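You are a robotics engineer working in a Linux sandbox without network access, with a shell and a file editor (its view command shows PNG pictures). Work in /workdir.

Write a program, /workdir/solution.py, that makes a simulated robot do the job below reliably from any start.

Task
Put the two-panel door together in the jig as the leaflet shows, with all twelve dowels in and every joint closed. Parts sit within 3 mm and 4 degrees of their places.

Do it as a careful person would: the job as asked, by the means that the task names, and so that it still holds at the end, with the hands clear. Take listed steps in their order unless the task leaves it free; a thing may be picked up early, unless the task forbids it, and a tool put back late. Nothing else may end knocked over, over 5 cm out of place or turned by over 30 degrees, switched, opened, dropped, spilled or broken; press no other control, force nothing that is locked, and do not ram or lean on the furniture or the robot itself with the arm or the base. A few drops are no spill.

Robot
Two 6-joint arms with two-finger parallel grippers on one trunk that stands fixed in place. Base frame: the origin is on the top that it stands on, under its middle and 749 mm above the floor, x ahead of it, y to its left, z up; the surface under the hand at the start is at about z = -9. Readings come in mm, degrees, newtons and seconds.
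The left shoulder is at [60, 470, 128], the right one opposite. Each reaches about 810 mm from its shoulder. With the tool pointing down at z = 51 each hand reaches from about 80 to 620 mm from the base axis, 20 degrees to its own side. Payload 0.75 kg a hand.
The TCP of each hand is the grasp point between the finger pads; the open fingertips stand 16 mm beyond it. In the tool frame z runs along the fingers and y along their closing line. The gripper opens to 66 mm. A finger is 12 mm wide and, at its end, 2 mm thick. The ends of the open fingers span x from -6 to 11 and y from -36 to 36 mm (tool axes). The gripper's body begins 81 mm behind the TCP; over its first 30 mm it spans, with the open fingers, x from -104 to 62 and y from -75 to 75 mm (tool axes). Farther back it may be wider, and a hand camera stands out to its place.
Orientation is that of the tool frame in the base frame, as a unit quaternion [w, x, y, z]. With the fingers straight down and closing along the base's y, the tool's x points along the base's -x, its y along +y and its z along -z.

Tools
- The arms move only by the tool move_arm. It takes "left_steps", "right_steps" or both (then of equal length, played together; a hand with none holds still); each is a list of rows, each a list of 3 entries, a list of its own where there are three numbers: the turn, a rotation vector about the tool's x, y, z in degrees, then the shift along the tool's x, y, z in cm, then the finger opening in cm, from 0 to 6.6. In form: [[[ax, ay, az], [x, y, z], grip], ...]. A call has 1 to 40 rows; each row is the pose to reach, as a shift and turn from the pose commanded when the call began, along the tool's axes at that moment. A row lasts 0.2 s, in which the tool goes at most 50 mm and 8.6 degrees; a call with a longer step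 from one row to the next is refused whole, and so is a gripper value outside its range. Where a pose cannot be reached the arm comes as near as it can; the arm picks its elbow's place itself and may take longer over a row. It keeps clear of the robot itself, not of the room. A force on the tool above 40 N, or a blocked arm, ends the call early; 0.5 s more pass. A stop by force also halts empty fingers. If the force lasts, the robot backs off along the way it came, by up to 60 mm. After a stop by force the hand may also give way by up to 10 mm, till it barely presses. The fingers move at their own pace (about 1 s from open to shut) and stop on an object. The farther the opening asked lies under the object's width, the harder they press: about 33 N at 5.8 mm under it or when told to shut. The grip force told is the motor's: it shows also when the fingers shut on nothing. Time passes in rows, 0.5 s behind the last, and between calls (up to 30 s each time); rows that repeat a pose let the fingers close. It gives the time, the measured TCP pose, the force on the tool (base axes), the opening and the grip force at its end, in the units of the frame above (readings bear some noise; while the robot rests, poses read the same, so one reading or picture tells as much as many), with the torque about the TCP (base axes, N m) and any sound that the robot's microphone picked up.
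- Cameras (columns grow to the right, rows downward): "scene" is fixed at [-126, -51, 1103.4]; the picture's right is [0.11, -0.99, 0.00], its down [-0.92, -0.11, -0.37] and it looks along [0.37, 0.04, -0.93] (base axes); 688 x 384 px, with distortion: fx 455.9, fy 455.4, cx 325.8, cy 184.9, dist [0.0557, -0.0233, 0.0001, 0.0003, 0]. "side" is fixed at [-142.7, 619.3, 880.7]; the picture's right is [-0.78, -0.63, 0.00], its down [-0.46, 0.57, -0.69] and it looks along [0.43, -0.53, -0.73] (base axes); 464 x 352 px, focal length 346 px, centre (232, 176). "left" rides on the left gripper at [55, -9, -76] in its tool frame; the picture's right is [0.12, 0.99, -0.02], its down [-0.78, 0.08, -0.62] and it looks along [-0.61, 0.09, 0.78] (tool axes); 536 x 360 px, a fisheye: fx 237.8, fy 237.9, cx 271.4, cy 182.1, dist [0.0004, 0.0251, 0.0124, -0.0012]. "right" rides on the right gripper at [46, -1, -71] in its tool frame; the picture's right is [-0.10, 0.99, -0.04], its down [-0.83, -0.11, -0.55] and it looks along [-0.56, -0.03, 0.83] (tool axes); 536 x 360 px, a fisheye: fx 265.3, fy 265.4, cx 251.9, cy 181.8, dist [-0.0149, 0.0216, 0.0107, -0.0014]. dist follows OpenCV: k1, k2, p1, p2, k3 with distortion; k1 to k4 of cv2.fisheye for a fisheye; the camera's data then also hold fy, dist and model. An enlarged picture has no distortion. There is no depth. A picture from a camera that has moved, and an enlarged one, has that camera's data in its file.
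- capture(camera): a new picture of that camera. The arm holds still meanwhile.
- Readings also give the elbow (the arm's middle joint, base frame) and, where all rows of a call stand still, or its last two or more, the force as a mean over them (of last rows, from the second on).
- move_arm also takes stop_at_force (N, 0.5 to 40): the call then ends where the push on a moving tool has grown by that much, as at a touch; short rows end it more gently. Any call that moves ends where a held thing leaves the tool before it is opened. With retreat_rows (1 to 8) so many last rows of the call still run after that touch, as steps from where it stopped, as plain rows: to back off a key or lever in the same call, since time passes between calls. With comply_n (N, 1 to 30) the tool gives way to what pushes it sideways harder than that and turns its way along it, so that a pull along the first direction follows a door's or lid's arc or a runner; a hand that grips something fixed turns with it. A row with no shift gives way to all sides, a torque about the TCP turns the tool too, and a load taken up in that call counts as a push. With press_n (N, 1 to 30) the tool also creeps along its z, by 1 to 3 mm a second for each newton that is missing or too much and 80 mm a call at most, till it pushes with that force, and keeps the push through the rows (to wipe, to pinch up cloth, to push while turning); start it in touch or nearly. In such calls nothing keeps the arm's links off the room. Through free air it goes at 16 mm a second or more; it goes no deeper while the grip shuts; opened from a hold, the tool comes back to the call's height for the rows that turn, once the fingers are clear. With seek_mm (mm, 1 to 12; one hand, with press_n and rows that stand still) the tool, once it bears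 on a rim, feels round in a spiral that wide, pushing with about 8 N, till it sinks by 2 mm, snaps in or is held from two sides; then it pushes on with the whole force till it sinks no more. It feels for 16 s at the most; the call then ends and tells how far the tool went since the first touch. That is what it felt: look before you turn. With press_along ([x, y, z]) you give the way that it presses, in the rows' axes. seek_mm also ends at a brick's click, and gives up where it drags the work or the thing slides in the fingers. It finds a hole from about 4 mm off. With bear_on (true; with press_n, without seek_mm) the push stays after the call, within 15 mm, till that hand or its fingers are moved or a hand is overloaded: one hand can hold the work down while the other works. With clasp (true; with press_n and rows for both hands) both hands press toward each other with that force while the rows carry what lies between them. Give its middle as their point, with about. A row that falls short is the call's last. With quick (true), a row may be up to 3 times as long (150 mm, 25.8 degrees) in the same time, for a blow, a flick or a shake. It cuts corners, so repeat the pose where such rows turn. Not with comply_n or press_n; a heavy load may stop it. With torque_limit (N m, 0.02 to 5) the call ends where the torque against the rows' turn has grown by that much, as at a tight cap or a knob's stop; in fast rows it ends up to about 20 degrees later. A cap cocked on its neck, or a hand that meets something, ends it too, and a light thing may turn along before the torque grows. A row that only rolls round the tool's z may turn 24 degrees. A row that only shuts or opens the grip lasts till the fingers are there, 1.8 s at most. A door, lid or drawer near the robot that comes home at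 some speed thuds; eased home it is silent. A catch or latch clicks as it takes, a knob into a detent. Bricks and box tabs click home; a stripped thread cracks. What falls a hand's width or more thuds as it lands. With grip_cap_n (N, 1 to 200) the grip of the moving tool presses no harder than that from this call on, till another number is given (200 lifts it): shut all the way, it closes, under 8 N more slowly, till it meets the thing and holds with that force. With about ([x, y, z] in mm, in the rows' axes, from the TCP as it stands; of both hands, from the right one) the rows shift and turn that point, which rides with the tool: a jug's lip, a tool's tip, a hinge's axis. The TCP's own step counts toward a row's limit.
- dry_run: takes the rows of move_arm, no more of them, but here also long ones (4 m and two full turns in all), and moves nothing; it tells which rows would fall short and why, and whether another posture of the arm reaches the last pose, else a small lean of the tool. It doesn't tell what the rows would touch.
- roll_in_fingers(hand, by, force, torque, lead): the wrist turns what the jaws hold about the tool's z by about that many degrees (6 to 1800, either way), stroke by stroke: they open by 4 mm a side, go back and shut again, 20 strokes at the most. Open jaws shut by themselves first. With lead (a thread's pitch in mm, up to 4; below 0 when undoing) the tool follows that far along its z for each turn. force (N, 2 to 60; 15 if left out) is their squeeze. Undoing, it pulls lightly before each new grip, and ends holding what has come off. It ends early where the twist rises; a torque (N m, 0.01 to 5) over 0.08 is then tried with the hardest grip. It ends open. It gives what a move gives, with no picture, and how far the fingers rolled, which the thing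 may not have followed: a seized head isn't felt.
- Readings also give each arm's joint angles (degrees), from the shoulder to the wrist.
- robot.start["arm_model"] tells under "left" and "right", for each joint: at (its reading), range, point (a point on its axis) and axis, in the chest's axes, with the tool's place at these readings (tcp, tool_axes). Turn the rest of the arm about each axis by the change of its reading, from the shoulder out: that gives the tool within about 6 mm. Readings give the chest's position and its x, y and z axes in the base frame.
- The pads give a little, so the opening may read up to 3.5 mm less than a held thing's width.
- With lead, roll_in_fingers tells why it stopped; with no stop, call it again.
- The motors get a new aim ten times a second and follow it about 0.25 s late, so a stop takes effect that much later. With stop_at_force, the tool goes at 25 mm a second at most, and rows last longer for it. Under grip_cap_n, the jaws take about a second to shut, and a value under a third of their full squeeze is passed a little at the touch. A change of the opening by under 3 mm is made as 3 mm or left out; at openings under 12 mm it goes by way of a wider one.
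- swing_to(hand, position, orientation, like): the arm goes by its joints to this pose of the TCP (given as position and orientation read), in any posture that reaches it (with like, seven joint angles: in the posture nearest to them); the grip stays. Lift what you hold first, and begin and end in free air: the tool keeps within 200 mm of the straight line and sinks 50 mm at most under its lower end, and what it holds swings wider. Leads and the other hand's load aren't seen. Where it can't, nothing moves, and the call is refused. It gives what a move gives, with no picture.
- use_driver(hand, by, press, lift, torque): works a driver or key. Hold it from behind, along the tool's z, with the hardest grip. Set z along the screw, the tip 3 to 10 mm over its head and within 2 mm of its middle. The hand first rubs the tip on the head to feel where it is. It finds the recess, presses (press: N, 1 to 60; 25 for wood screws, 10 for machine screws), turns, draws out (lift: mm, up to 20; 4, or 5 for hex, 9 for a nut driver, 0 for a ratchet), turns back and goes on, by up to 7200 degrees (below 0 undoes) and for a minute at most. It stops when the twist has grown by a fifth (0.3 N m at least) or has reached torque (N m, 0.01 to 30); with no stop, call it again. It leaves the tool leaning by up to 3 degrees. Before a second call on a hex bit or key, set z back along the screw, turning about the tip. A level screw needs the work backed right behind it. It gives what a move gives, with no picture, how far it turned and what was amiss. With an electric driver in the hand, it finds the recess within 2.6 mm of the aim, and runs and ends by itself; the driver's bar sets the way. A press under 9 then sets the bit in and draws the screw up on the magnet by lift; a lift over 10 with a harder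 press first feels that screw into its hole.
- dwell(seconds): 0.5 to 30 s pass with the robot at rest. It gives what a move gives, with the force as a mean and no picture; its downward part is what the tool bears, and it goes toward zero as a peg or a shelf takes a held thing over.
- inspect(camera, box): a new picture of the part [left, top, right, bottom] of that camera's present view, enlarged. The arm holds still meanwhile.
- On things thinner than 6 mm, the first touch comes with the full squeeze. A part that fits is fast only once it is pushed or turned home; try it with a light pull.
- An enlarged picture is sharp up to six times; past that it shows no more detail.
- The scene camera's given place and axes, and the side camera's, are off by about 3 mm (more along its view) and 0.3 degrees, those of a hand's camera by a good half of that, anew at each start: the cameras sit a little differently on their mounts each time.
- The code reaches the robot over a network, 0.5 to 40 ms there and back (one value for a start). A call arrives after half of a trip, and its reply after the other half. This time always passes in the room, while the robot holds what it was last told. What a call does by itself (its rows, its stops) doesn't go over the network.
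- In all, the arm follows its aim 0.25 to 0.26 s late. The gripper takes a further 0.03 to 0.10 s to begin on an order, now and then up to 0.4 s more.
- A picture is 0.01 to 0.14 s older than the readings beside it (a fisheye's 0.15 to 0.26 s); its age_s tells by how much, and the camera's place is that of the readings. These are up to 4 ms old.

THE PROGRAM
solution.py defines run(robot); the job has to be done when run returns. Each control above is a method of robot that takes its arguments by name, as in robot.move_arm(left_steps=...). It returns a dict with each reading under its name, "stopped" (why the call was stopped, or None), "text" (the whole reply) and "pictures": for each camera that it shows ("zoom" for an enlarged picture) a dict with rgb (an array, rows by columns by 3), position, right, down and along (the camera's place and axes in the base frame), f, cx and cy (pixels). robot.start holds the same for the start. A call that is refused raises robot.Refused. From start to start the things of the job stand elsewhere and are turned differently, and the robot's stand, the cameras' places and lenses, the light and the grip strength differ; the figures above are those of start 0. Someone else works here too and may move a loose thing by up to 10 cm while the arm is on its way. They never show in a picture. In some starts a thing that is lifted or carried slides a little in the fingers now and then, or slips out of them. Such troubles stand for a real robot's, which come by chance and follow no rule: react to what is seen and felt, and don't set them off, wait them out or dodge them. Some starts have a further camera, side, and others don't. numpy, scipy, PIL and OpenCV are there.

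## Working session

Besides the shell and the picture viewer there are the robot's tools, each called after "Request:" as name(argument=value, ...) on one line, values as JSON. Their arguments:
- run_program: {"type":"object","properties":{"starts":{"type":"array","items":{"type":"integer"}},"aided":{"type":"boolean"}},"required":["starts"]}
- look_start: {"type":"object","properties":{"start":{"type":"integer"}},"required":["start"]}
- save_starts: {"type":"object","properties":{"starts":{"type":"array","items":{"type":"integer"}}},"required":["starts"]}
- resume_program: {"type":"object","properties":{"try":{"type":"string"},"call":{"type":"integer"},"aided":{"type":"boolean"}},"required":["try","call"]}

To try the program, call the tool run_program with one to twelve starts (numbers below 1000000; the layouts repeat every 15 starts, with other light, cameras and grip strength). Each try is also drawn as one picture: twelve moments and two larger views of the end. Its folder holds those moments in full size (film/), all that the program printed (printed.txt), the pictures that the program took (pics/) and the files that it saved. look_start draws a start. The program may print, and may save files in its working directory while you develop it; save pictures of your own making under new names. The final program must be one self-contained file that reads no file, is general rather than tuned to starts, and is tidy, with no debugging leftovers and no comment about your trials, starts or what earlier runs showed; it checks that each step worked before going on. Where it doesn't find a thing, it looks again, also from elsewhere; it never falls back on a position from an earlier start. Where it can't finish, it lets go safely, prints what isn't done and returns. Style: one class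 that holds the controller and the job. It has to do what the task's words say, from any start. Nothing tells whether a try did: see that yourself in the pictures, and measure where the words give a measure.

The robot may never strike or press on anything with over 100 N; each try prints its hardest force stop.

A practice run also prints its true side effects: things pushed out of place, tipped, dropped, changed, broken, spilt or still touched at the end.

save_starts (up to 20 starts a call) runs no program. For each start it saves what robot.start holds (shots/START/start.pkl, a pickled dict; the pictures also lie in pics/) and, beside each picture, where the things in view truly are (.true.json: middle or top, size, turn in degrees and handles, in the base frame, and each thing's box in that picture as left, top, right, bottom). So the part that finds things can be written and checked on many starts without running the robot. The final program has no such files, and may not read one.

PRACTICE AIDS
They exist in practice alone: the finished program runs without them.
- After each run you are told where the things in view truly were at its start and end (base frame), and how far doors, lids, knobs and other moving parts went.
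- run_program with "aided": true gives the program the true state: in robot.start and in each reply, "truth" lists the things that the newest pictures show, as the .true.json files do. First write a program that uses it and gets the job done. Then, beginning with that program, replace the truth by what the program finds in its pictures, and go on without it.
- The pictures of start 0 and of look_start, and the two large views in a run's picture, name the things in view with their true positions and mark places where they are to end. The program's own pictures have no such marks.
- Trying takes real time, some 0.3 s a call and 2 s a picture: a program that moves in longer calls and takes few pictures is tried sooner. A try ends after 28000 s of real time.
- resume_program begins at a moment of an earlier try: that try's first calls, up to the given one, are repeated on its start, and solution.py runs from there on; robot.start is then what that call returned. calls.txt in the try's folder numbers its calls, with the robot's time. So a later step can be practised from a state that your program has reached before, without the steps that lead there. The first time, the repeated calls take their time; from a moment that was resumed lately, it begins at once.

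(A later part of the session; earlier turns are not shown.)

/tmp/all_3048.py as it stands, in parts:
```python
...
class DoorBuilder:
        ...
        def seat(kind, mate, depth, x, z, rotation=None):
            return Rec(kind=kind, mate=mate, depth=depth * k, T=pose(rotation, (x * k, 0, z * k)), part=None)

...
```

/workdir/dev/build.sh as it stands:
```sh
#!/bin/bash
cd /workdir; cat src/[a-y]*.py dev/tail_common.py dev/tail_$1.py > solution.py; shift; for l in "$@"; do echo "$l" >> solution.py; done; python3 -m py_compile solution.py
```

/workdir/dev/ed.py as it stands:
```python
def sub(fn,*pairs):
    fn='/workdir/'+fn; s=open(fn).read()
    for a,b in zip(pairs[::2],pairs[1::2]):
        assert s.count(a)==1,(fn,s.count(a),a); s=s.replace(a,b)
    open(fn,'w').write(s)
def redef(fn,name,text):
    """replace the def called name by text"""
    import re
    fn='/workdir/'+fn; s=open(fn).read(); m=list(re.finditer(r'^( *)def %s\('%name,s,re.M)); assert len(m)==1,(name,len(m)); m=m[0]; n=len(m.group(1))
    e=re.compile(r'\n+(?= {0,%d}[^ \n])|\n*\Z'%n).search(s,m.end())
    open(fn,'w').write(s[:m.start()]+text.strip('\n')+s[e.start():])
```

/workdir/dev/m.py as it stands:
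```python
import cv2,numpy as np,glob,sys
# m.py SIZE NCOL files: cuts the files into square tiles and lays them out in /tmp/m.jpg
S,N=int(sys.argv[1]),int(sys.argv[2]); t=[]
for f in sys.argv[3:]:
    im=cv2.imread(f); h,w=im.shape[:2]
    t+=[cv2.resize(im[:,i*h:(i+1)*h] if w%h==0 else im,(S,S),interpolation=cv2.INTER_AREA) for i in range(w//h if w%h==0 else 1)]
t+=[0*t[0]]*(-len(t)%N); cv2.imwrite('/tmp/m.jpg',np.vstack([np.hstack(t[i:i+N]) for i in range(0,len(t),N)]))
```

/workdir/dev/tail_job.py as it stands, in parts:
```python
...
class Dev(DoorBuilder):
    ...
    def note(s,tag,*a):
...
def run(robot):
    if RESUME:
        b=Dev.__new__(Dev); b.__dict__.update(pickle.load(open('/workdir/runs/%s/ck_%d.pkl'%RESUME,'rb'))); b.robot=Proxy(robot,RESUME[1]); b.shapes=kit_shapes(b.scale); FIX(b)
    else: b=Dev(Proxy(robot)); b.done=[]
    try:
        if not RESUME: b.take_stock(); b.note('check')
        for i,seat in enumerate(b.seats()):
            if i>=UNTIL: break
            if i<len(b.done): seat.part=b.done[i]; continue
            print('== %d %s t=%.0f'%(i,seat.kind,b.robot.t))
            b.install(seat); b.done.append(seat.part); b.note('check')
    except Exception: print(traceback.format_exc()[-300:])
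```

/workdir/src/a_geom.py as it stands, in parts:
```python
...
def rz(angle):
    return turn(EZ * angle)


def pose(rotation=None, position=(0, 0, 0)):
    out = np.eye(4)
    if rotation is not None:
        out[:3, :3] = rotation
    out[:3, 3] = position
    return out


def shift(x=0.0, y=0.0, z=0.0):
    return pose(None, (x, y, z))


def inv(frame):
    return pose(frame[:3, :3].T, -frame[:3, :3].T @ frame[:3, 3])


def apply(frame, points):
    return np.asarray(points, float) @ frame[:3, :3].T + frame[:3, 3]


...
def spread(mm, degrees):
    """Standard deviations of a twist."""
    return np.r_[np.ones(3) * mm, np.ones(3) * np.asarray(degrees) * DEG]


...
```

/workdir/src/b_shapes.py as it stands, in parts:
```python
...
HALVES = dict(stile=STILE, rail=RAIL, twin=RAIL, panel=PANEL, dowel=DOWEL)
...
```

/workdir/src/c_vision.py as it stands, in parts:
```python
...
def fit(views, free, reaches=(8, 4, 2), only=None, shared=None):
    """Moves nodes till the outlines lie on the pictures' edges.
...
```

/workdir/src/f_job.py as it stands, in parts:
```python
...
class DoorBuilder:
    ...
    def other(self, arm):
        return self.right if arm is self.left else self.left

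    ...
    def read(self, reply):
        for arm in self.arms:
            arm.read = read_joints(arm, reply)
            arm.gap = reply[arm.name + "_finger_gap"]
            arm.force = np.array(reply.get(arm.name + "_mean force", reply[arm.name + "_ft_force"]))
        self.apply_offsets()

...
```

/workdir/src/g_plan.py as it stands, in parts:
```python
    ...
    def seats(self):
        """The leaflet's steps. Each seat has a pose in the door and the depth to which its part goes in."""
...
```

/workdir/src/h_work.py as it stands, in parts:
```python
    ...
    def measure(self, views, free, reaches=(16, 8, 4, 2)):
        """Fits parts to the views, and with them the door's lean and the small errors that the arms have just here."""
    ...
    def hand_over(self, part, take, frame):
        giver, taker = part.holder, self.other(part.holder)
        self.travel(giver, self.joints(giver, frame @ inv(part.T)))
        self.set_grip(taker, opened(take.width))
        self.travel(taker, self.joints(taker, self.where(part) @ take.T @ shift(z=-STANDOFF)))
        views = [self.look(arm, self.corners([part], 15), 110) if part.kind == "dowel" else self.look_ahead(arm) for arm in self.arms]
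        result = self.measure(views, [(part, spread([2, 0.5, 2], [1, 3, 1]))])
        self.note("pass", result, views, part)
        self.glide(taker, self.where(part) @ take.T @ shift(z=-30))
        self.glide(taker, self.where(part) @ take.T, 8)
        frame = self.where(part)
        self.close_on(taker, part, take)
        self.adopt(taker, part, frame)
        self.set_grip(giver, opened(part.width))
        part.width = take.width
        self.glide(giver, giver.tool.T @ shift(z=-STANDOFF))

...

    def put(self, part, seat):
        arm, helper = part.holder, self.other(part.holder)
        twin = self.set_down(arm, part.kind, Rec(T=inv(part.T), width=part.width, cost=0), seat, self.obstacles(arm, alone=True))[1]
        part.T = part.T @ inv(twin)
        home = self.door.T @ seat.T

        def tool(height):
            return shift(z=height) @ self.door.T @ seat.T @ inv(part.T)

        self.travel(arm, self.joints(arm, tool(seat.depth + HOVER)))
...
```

Request:
resume_program(try="020_start1", call=490, aided=true)

```text
start 1: the program ran to its end; ended at 973 s after 46 calls; force stops 0; side effects: pd rail0 is still touched; picture: runs/024_start1/film.png
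truly, at the start (base frame, mm): door stile middle [377.0, 22.0, 8.0], turned -98.0 degrees; door stile middle [199.0, 49.0, 8.0], turned -95.0 degrees; single-grooved rail middle [321.0, 267.0, 13.0], turned -103.0 degrees; twin-grooved rail middle [316.0, 354.0, 13.0], turned -92.0 degrees; single-grooved rail middle [334.0, 436.0, 13.0], turned -111.0 degrees; door panel middle [331.0, -344.0, 93.0], turned -95.0 degrees; door panel middle [396.0, -349.0, 93.0], turned -95.0 degrees; fluted dowel middle [201.0, -262.0, 21.0], turned -95.0 degrees; fluted dowel middle [199.0, -290.0, 21.0], turned -95.0 degrees; fluted dowel middle [197.0, -318.0, 21.0], turned -95.0 degrees; fluted dowel middle [194.0, -346.0, 21.0], turned -95.0 degrees; fluted dowel middle [192.0, -374.0, 21.0], turned -95.0 degrees; fluted dowel middle [190.0, -402.0, 21.0], turned -95.0 degrees; fluted dowel middle [233.0, -265.0, 21.0], turned -95.0 degrees; fluted dowel middle [231.0, -293.0, 21.0], turned -95.0 degrees; fluted dowel middle [228.0, -321.0, 21.0], turned -95.0 degrees
truly, at the end (base frame, mm): door stile middle [377.0, 22.0, 8.0], turned -98.0 degrees; door stile middle [295.0, 6.0, 27.0], turned 85.0 degrees; single-grooved rail middle [308.0, 172.0, 143.0], turned -94.0 degrees; twin-grooved rail middle [295.0, 5.0, 131.0], turned -94.0 degrees; single-grooved rail middle [281.0, -162.0, 131.0], turned 85.0 degrees; door panel middle [331.0, -344.0, 93.0], turned -95.0 degrees; door panel middle [396.0, -349.0, 93.0], turned -95.0 degrees; fluted dowel middle [309.0, 182.0, 47.0], turned 0.0 degrees; fluted dowel middle [308.0, 163.0, 47.0], turned 85.0 degrees; door leaflet middle [618.0, 335.0, 136.0], turned -102.0 degrees
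== 9 rail t=0
#500 put rail sup 0.97/350 d [-0.4 -0.2 1.1 0.1 -0. -0.4] cams [0.7 0.6 0.6] 
start hole-tip [[ 2.1 0.2 14.7] [ 1. 1.2 15.3]] door [-0.5 0.1 0.3] lean [ 0.3 0.2 -0.2]
[array([177.2, 0.3, 40. , -2.3, -2.1, 0. ]), array([158.8, -0.1, 39.4, -0.2, 0.4, 0. ])]
pk[-0.5 0.4 -1.4] F2 p0 hole-tip [[ 0.6 -0.7 -2.3] [-0.3 0.1 -1.4]] door [-0.7 -0. 0.7] lean [ 1. -0.6 0.3]
pk[-0.2 0.3 -1.5] F2 p1 hole-tip [[ 0.4 -0.2 -2.1] [-0.2 0.4 -1.3]] door [-0.4 -0.1 0.2] lean [ 0.4 -0.5 0.2]
pk[ 0.3 0.1 -1.8] F3 p2 hole-tip [[ 0.2 -0.5 -3.2] [-0.3 0.1 -2.4]] door [-0.6 -0. 0.7] lean [ 0.6 -0.5 -0. ]
pk[ 0.5 0. -4.5] F-0 p3 hole-tip [[ 0.4 0.1 -4.7] [ 0.1 0.4 -4. ]] door [ 0.1 -0. 0.1] lean [-0.1 -0.1 0.3]
e 1685, in run
    b.install(seat); b.done.append(seat.part); b.note('check')
    ~~~~~~~~~^^^^^^
  File "solution.py", line 1620, in install
    return self.put(part, seat)
           ~~~~~~~~^^^^^^^^^^^^
  File "solution.py", line 1565, in put
    raise RuntimeError("not in")
RuntimeError: not in
```

```bash
cd /workdir && python3 - <<'E'
exec(open('/workdir/dev/ed.py').read())
sub('src/h_work.py','''        def tool(height):
            return shift(z=height) @ self.door.T @ seat.T @ inv(part.T)
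''','''        def tool(height):
            return shift(z=height) @ self.door.T @ self.mouth(seat, height) @ inv(part.T)
''','''        result = self.measure(views, [(part, spread([2, 0.5, 2], [1, 3, 1]))])
        self.note("put"''','''        result = self.measure(views, [(part, spread([2, 0.5, 2], [1, 3, 1]))] + self.play_round(seat))
        self.note("put"''','''    def put(self, part, seat):''','''    def mates(self, seat):
        """The filled seats that a seat's part will touch, but for the bottom stile."""
        return [other for other in self.steps[1:] if other.part and other is not seat
                and (np.abs(other.T - seat.T)[:3, 3] < (HALVES[seat.kind] + HALVES[other.kind]) * self.scale + 1).all()]

    def play_round(self, seat):
        """How far the parts round a seat may lean and shift in their joints, for a fit."""
        near = {id(other): other for mate in self.mates(seat) for other in [mate] + self.mates(mate) if other is not seat}
        spreads = dict(dowel=spread([0.15, 0.15, 0.3], [1.5, 1.5, 0]), panel=spread([0.8, 0.8, 0.3], [0.5, 0.3, 0.2]))
        return [(other.part, spreads.get(other.kind, spread([0.4, 0.8, 0.2], [0.5, 0.2, 0.7]))
                 + spread([0.5, 1.2, 0], 0) * (other.T[2, 3] > 150), other.T) for other in near.values()]

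    def mouth(self, seat, height):
        """A seat's pose for a part that is still this high: it follows the tops of its mates as they lean."""
        level = seat.T[2, 3] - HALVES[seat.kind][2] * self.scale + seat.depth
        mates = [mate for mate in self.mates(seat) if mate.kind == "dowel" or seat.kind != "stile"]
        if not mates:
            return seat.T
        spots = np.array([((seat if seat.kind == "dowel" else mate).T[0, 3], 0, level) for mate in mates])
        moves = np.array([apply(mate.part.T @ inv(mate.T), spot) for mate, spot in zip(mates, spots)]) - spots
        moves *= np.clip(height / seat.depth, 0, 1) if seat.T[2, 3] < 150 else 1
        levers = spots[:, 0] - seat.T[0, 3]
        yaw = levers @ moves[:, 1] / (levers @ levers + 100)
        return pose(rz(yaw) @ seat.T[:3, :3], seat.T[:3, 3] + moves.mean(axis=0))

    def put(self, part, seat):''')
sub('dev/tail_job.py',"        for i,seat in enumerate(b.seats()):","        b.steps=b.seats()\n        for i,seat in enumerate(b.steps):")
E
dev/build.sh job "RESUME=('020_start1',490)" UNTIL=19
```

```text
(no output)
```

Request:
resume_program(try="020_start1", call=490, aided=true)

```text
start 1: the program ran to its end; ended at 1335 s after 241 calls; force stops 0; side effects: pd dowel4 is still touched; picture: runs/025_start1/film.png
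truly, at the start (base frame, mm): door stile middle [377.0, 22.0, 8.0], turned -98.0 degrees; door stile middle [199.0, 49.0, 8.0], turned -95.0 degrees; single-grooved rail middle [321.0, 267.0, 13.0], turned -103.0 degrees; twin-grooved rail middle [316.0, 354.0, 13.0], turned -92.0 degrees; single-grooved rail middle [334.0, 436.0, 13.0], turned -111.0 degrees; door panel middle [331.0, -344.0, 93.0], turned -95.0 degrees; door panel middle [396.0, -349.0, 93.0], turned -95.0 degrees; fluted dowel middle [201.0, -262.0, 21.0], turned -95.0 degrees; fluted dowel middle [199.0, -290.0, 21.0], turned -95.0 degrees; fluted dowel middle [197.0, -318.0, 21.0], turned -95.0 degrees; fluted dowel middle [194.0, -346.0, 21.0], turned -95.0 degrees; fluted dowel middle [192.0, -374.0, 21.0], turned -95.0 degrees; fluted dowel middle [190.0, -402.0, 21.0], turned -95.0 degrees; fluted dowel middle [233.0, -265.0, 21.0], turned -95.0 degrees; fluted dowel middle [231.0, -293.0, 21.0], turned -95.0 degrees; fluted dowel middle [228.0, -321.0, 21.0], turned -95.0 degrees
truly, at the end (base frame, mm): door stile middle [377.0, 22.0, 8.0], turned -98.0 degrees; door stile middle [295.0, 5.0, 27.0], turned 85.0 degrees; single-grooved rail middle [309.0, 172.0, 131.0], turned -94.0 degrees; twin-grooved rail middle [295.0, 5.0, 131.0], turned -95.0 degrees; single-grooved rail middle [281.0, -162.0, 131.0], turned 85.0 degrees; door panel middle [288.0, -79.0, 130.0], turned -95.0 degrees; door panel middle [302.0, 88.0, 130.0], turned -95.0 degrees; fluted dowel middle [312.0, 179.0, 232.0], turned -65.0 degrees; fluted dowel middle [308.0, 163.0, 47.0], turned 85.0 degrees; fluted dowel middle [294.0, -5.0, 224.0], turned 84.0 degrees; door leaflet middle [618.0, 335.0, 136.0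], turned -102.0 degrees
.4
ck535 #543 put panel sup 0.89/226 d [ 1. 0. 0.6 -0.1 -2.2 0.1] cams [1.4 0.5 0.8] 
pk[-0.6 0.4 -5.2] F5 2/2:2.1 2/9:0.9 7/8:0.8 #555 down [-0.91 0.04 0.38 -0.17 0.23 0.07]
#560 placed panel sup 0.97/75 d [ 1. -0.2 -0.5 0.4 -0.1 0.2] cams [1.4 0.3] [ 0.7 1. -0.1 0.6 0.1 0.3]
ck560 ck560 == 11 panel t=992
#563 pick panel sup 0.74/52 d [-0.3 0.2 -0.3 -0.2 -0.2 0.3] cams [1.3] 
#566 closed gap 3.7 of 4.7 26.3
ck567 #574 put panel sup 0.91/242 d [ 0.8 -0.1 0.5 -0.2 -0.3 -0. ] cams [0.8 1.4 1.1] 
pk[-0.8 0.6 -5.6] F-5 2/2:4.1 2/8:1.8 2/3:1.6 7/7:1.4 #583 down [-0.45 0.13 0.9 0.22 -0.03 -0.12]
#588 placed panel sup 0.89/89 d [-0.6 -0.1 -0.8 0.4 0.6 0.2] cams [1.1 0.8] [-0.2 0.3 0.1 0.3 0.3 0.1]
ck588 ck588 == 12 dowel t=1048
#592 pick dowel sup 0.77/10 d [ 0.3 0.3 0.1 1.3 -1.1 -0. ] cams [0.5] 
#597 closed gap 4.4 of 5.6 26.5
2/-2:11.1 2/-3:6.3 2/-3:1.1 2/-3:-0.5 ck602 #607 put dowel sup 0.80/36 d [ 0.7 -0.4 2.2 0.1 -2. -0. ] cams [1.1 1.2] 
pk[-0.1 1.2 -7.2] F-3 2/-2:0.7 7/-3:-9.5 #614 down [ 0.45 2.11 20.35 1.58 -0.74 0.01]
#619 placed dowel sup 0.24/19 d [ 1.5 -0.3 1.3 2. -0.1 -0. ] cams [0.9 1. ] [ 4.3 -0.6 22. 1.4 -1.7 0. ]
ck619 2/2:18.4 2/4:10.9 2/3:4.6 2/4:-2.1 ck629 == 13 dowel t=1128
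#631 pick dowel sup 0.92/23 d [ 0.1 0. -0.2 -0. 0.1 -0. ] cams [1.3] 
#637 closed gap 4.1 of 5.6 26.3
2/-3:10.5 2/-3:6.3 2/-4:1.9 2/-4:-0.3 ck642 #650 put dowel sup 0.84/43 d [ 0.1 -0.3 -0.1 -0.6 0.4 -0. ] cams [0.4 0.8] 
pk[-0.7 0.8 -0.2] F2 pk[ 0.1 -0.1 -1.5] F-2 pk[-1.2 -0.3 -3.7] F-1 2/8:2.1 7/10:-0.2 #659 down [-1.46 -1.46 10.18 -0.23 0.27 -0.06]
#664 placed dowel sup 0.51/39 d [-1.1 1.1 0.7 1.9 0.5 0. ] cams [0.3 0.6] [-2.6 2. 11. 2.1 0.7 -0.1]
ck664 2/6:11.6 2/7:11.7 7/10:10.8 12/15:9.5 17/21:9.5 22/25:9.4 27/28:9.4 ck678 == 14 dowel t=1217
#681 pick dowel sup 0.64/7 d [-0. -0.6 -0.4 -1.4 0.1 0. ] cams [1.] 
#686 closed gap 4.1 of 5.6 26.1
2/-4:11.5 2/-3:6.9 2/-3:1.7 2/-3:-0.7 ck691 #699 pass dowel sup 0.78/28 d [ 0.1 -0.7 -0.2 0.7 0.4 0. ] cams [0.3 1. ] 
#704 closed gap 4.4 of 5.6 26.1
ck706 #712 put dowel sup 0.65/31 d [-1.2 -0.2 0.6 -0.6 1. -0. ] cams [1.1 0.6] 
pk[0.3 0. 1.1] F12 pk[ 1.3 -1.5 1. ] F12 pk[ 1.3 -0.6 1. ] F8 pk[-0.1 -0.5 0.9] F6 pk[ 0.6 -0.6 1. ] F6 e 1711, in run
    b.install(seat); b.done.append(seat.part); b.note('check')
    ~~~~~~~~~^^^^^^
  File "solution.py", line 1645, in install
    return self.put(part, seat)
           ~~~~~~~~^^^^^^^^^^^^
  File "solution.py", line 1590, in put
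    raise RuntimeError("not in")
RuntimeError: not in
```

```bash
cd /workdir/runs/025_start1; head -c -1900 printed.txt | grep -v -e closed -e " pick d" | cut -c1-220
```

```text
== 9 rail t=0
#500 put rail sup 0.97/350 d [-0.4 -0.3 1.1 0.2 0. -0.4] cams [0.5 0.4 0.5] 
pk[ 0.1 -0.3 -3.6] F-0 2/3:9.8 2/3:4.7 2/4:0.7 2/4:0.6 7/12:0.5 #510 down [ 0.37 0.07 0.59 -0.21 0.34 -0.04]
#515 placed rail sup 0.97/391 d [ 0. -0.7 -0.5 0.4 0. -0.1] cams [0.5 0.3] [-0. -0.3 0. 0.1 -0.2 -0.1]
ck515 ck515 == 10 panel t=888
#518 pick panel sup 1.00/81 d [-0.6 -0.1 -0.7 -0. 0.8 0.1] cams [0.8] 
ck522 #529 pass panel sup 0.87/164 d [-0.9 -0.1 0.9 -0.2 -3.8 0.1] cams [0.8 0.7] 
ck535 #543 put panel sup 0.89/226 d [ 1. 0. 0.6 -0.1 -2.2 0.1] cams [1.4 0.5 0.8] 
pk[-0.6 0.4 -5.2] F5 2/2:2.1 2/9:0.9 7/8:0.8 #555 down [-0.91 0.04 0.38 -0.17 0.23 0.07]
#560 placed panel sup 0.97/75 d [ 1. -0.2 -0.5 0.4 -0.1 0.2] cams [1.4 0.3] [ 0.7 1. -0.1 0.6 0.1 0.3]
ck560 ck560 == 11 panel t=992
#563 pick panel sup 0.74/52 d [-0.3 0.2 -0.3 -0.2 -0.2 0.3] cams [1.3] 
ck567 #574 put panel sup 0.91/242 d [ 0.8 -0.1 0.5 -0.2 -0.3 -0. ] cams [0.8 1.4 1.1] 
pk[-0.8 0.6 -5.6] F-5 2/2:4.1 2/8:1.8 2/3:1.6 7/7:1.4 #583 down [-0.45 0.13 0.9 0.22 -0.03 -0.12]
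#58
```

```bash
cd /workdir/runs/025_start1; python3 /workdir/dev/m.py 450 3 0650_put.jpg 0659_down.jpg 0664_placed.jpg 0555_down.jpg 0712_put.jpg 
```

```text
(no output)
```

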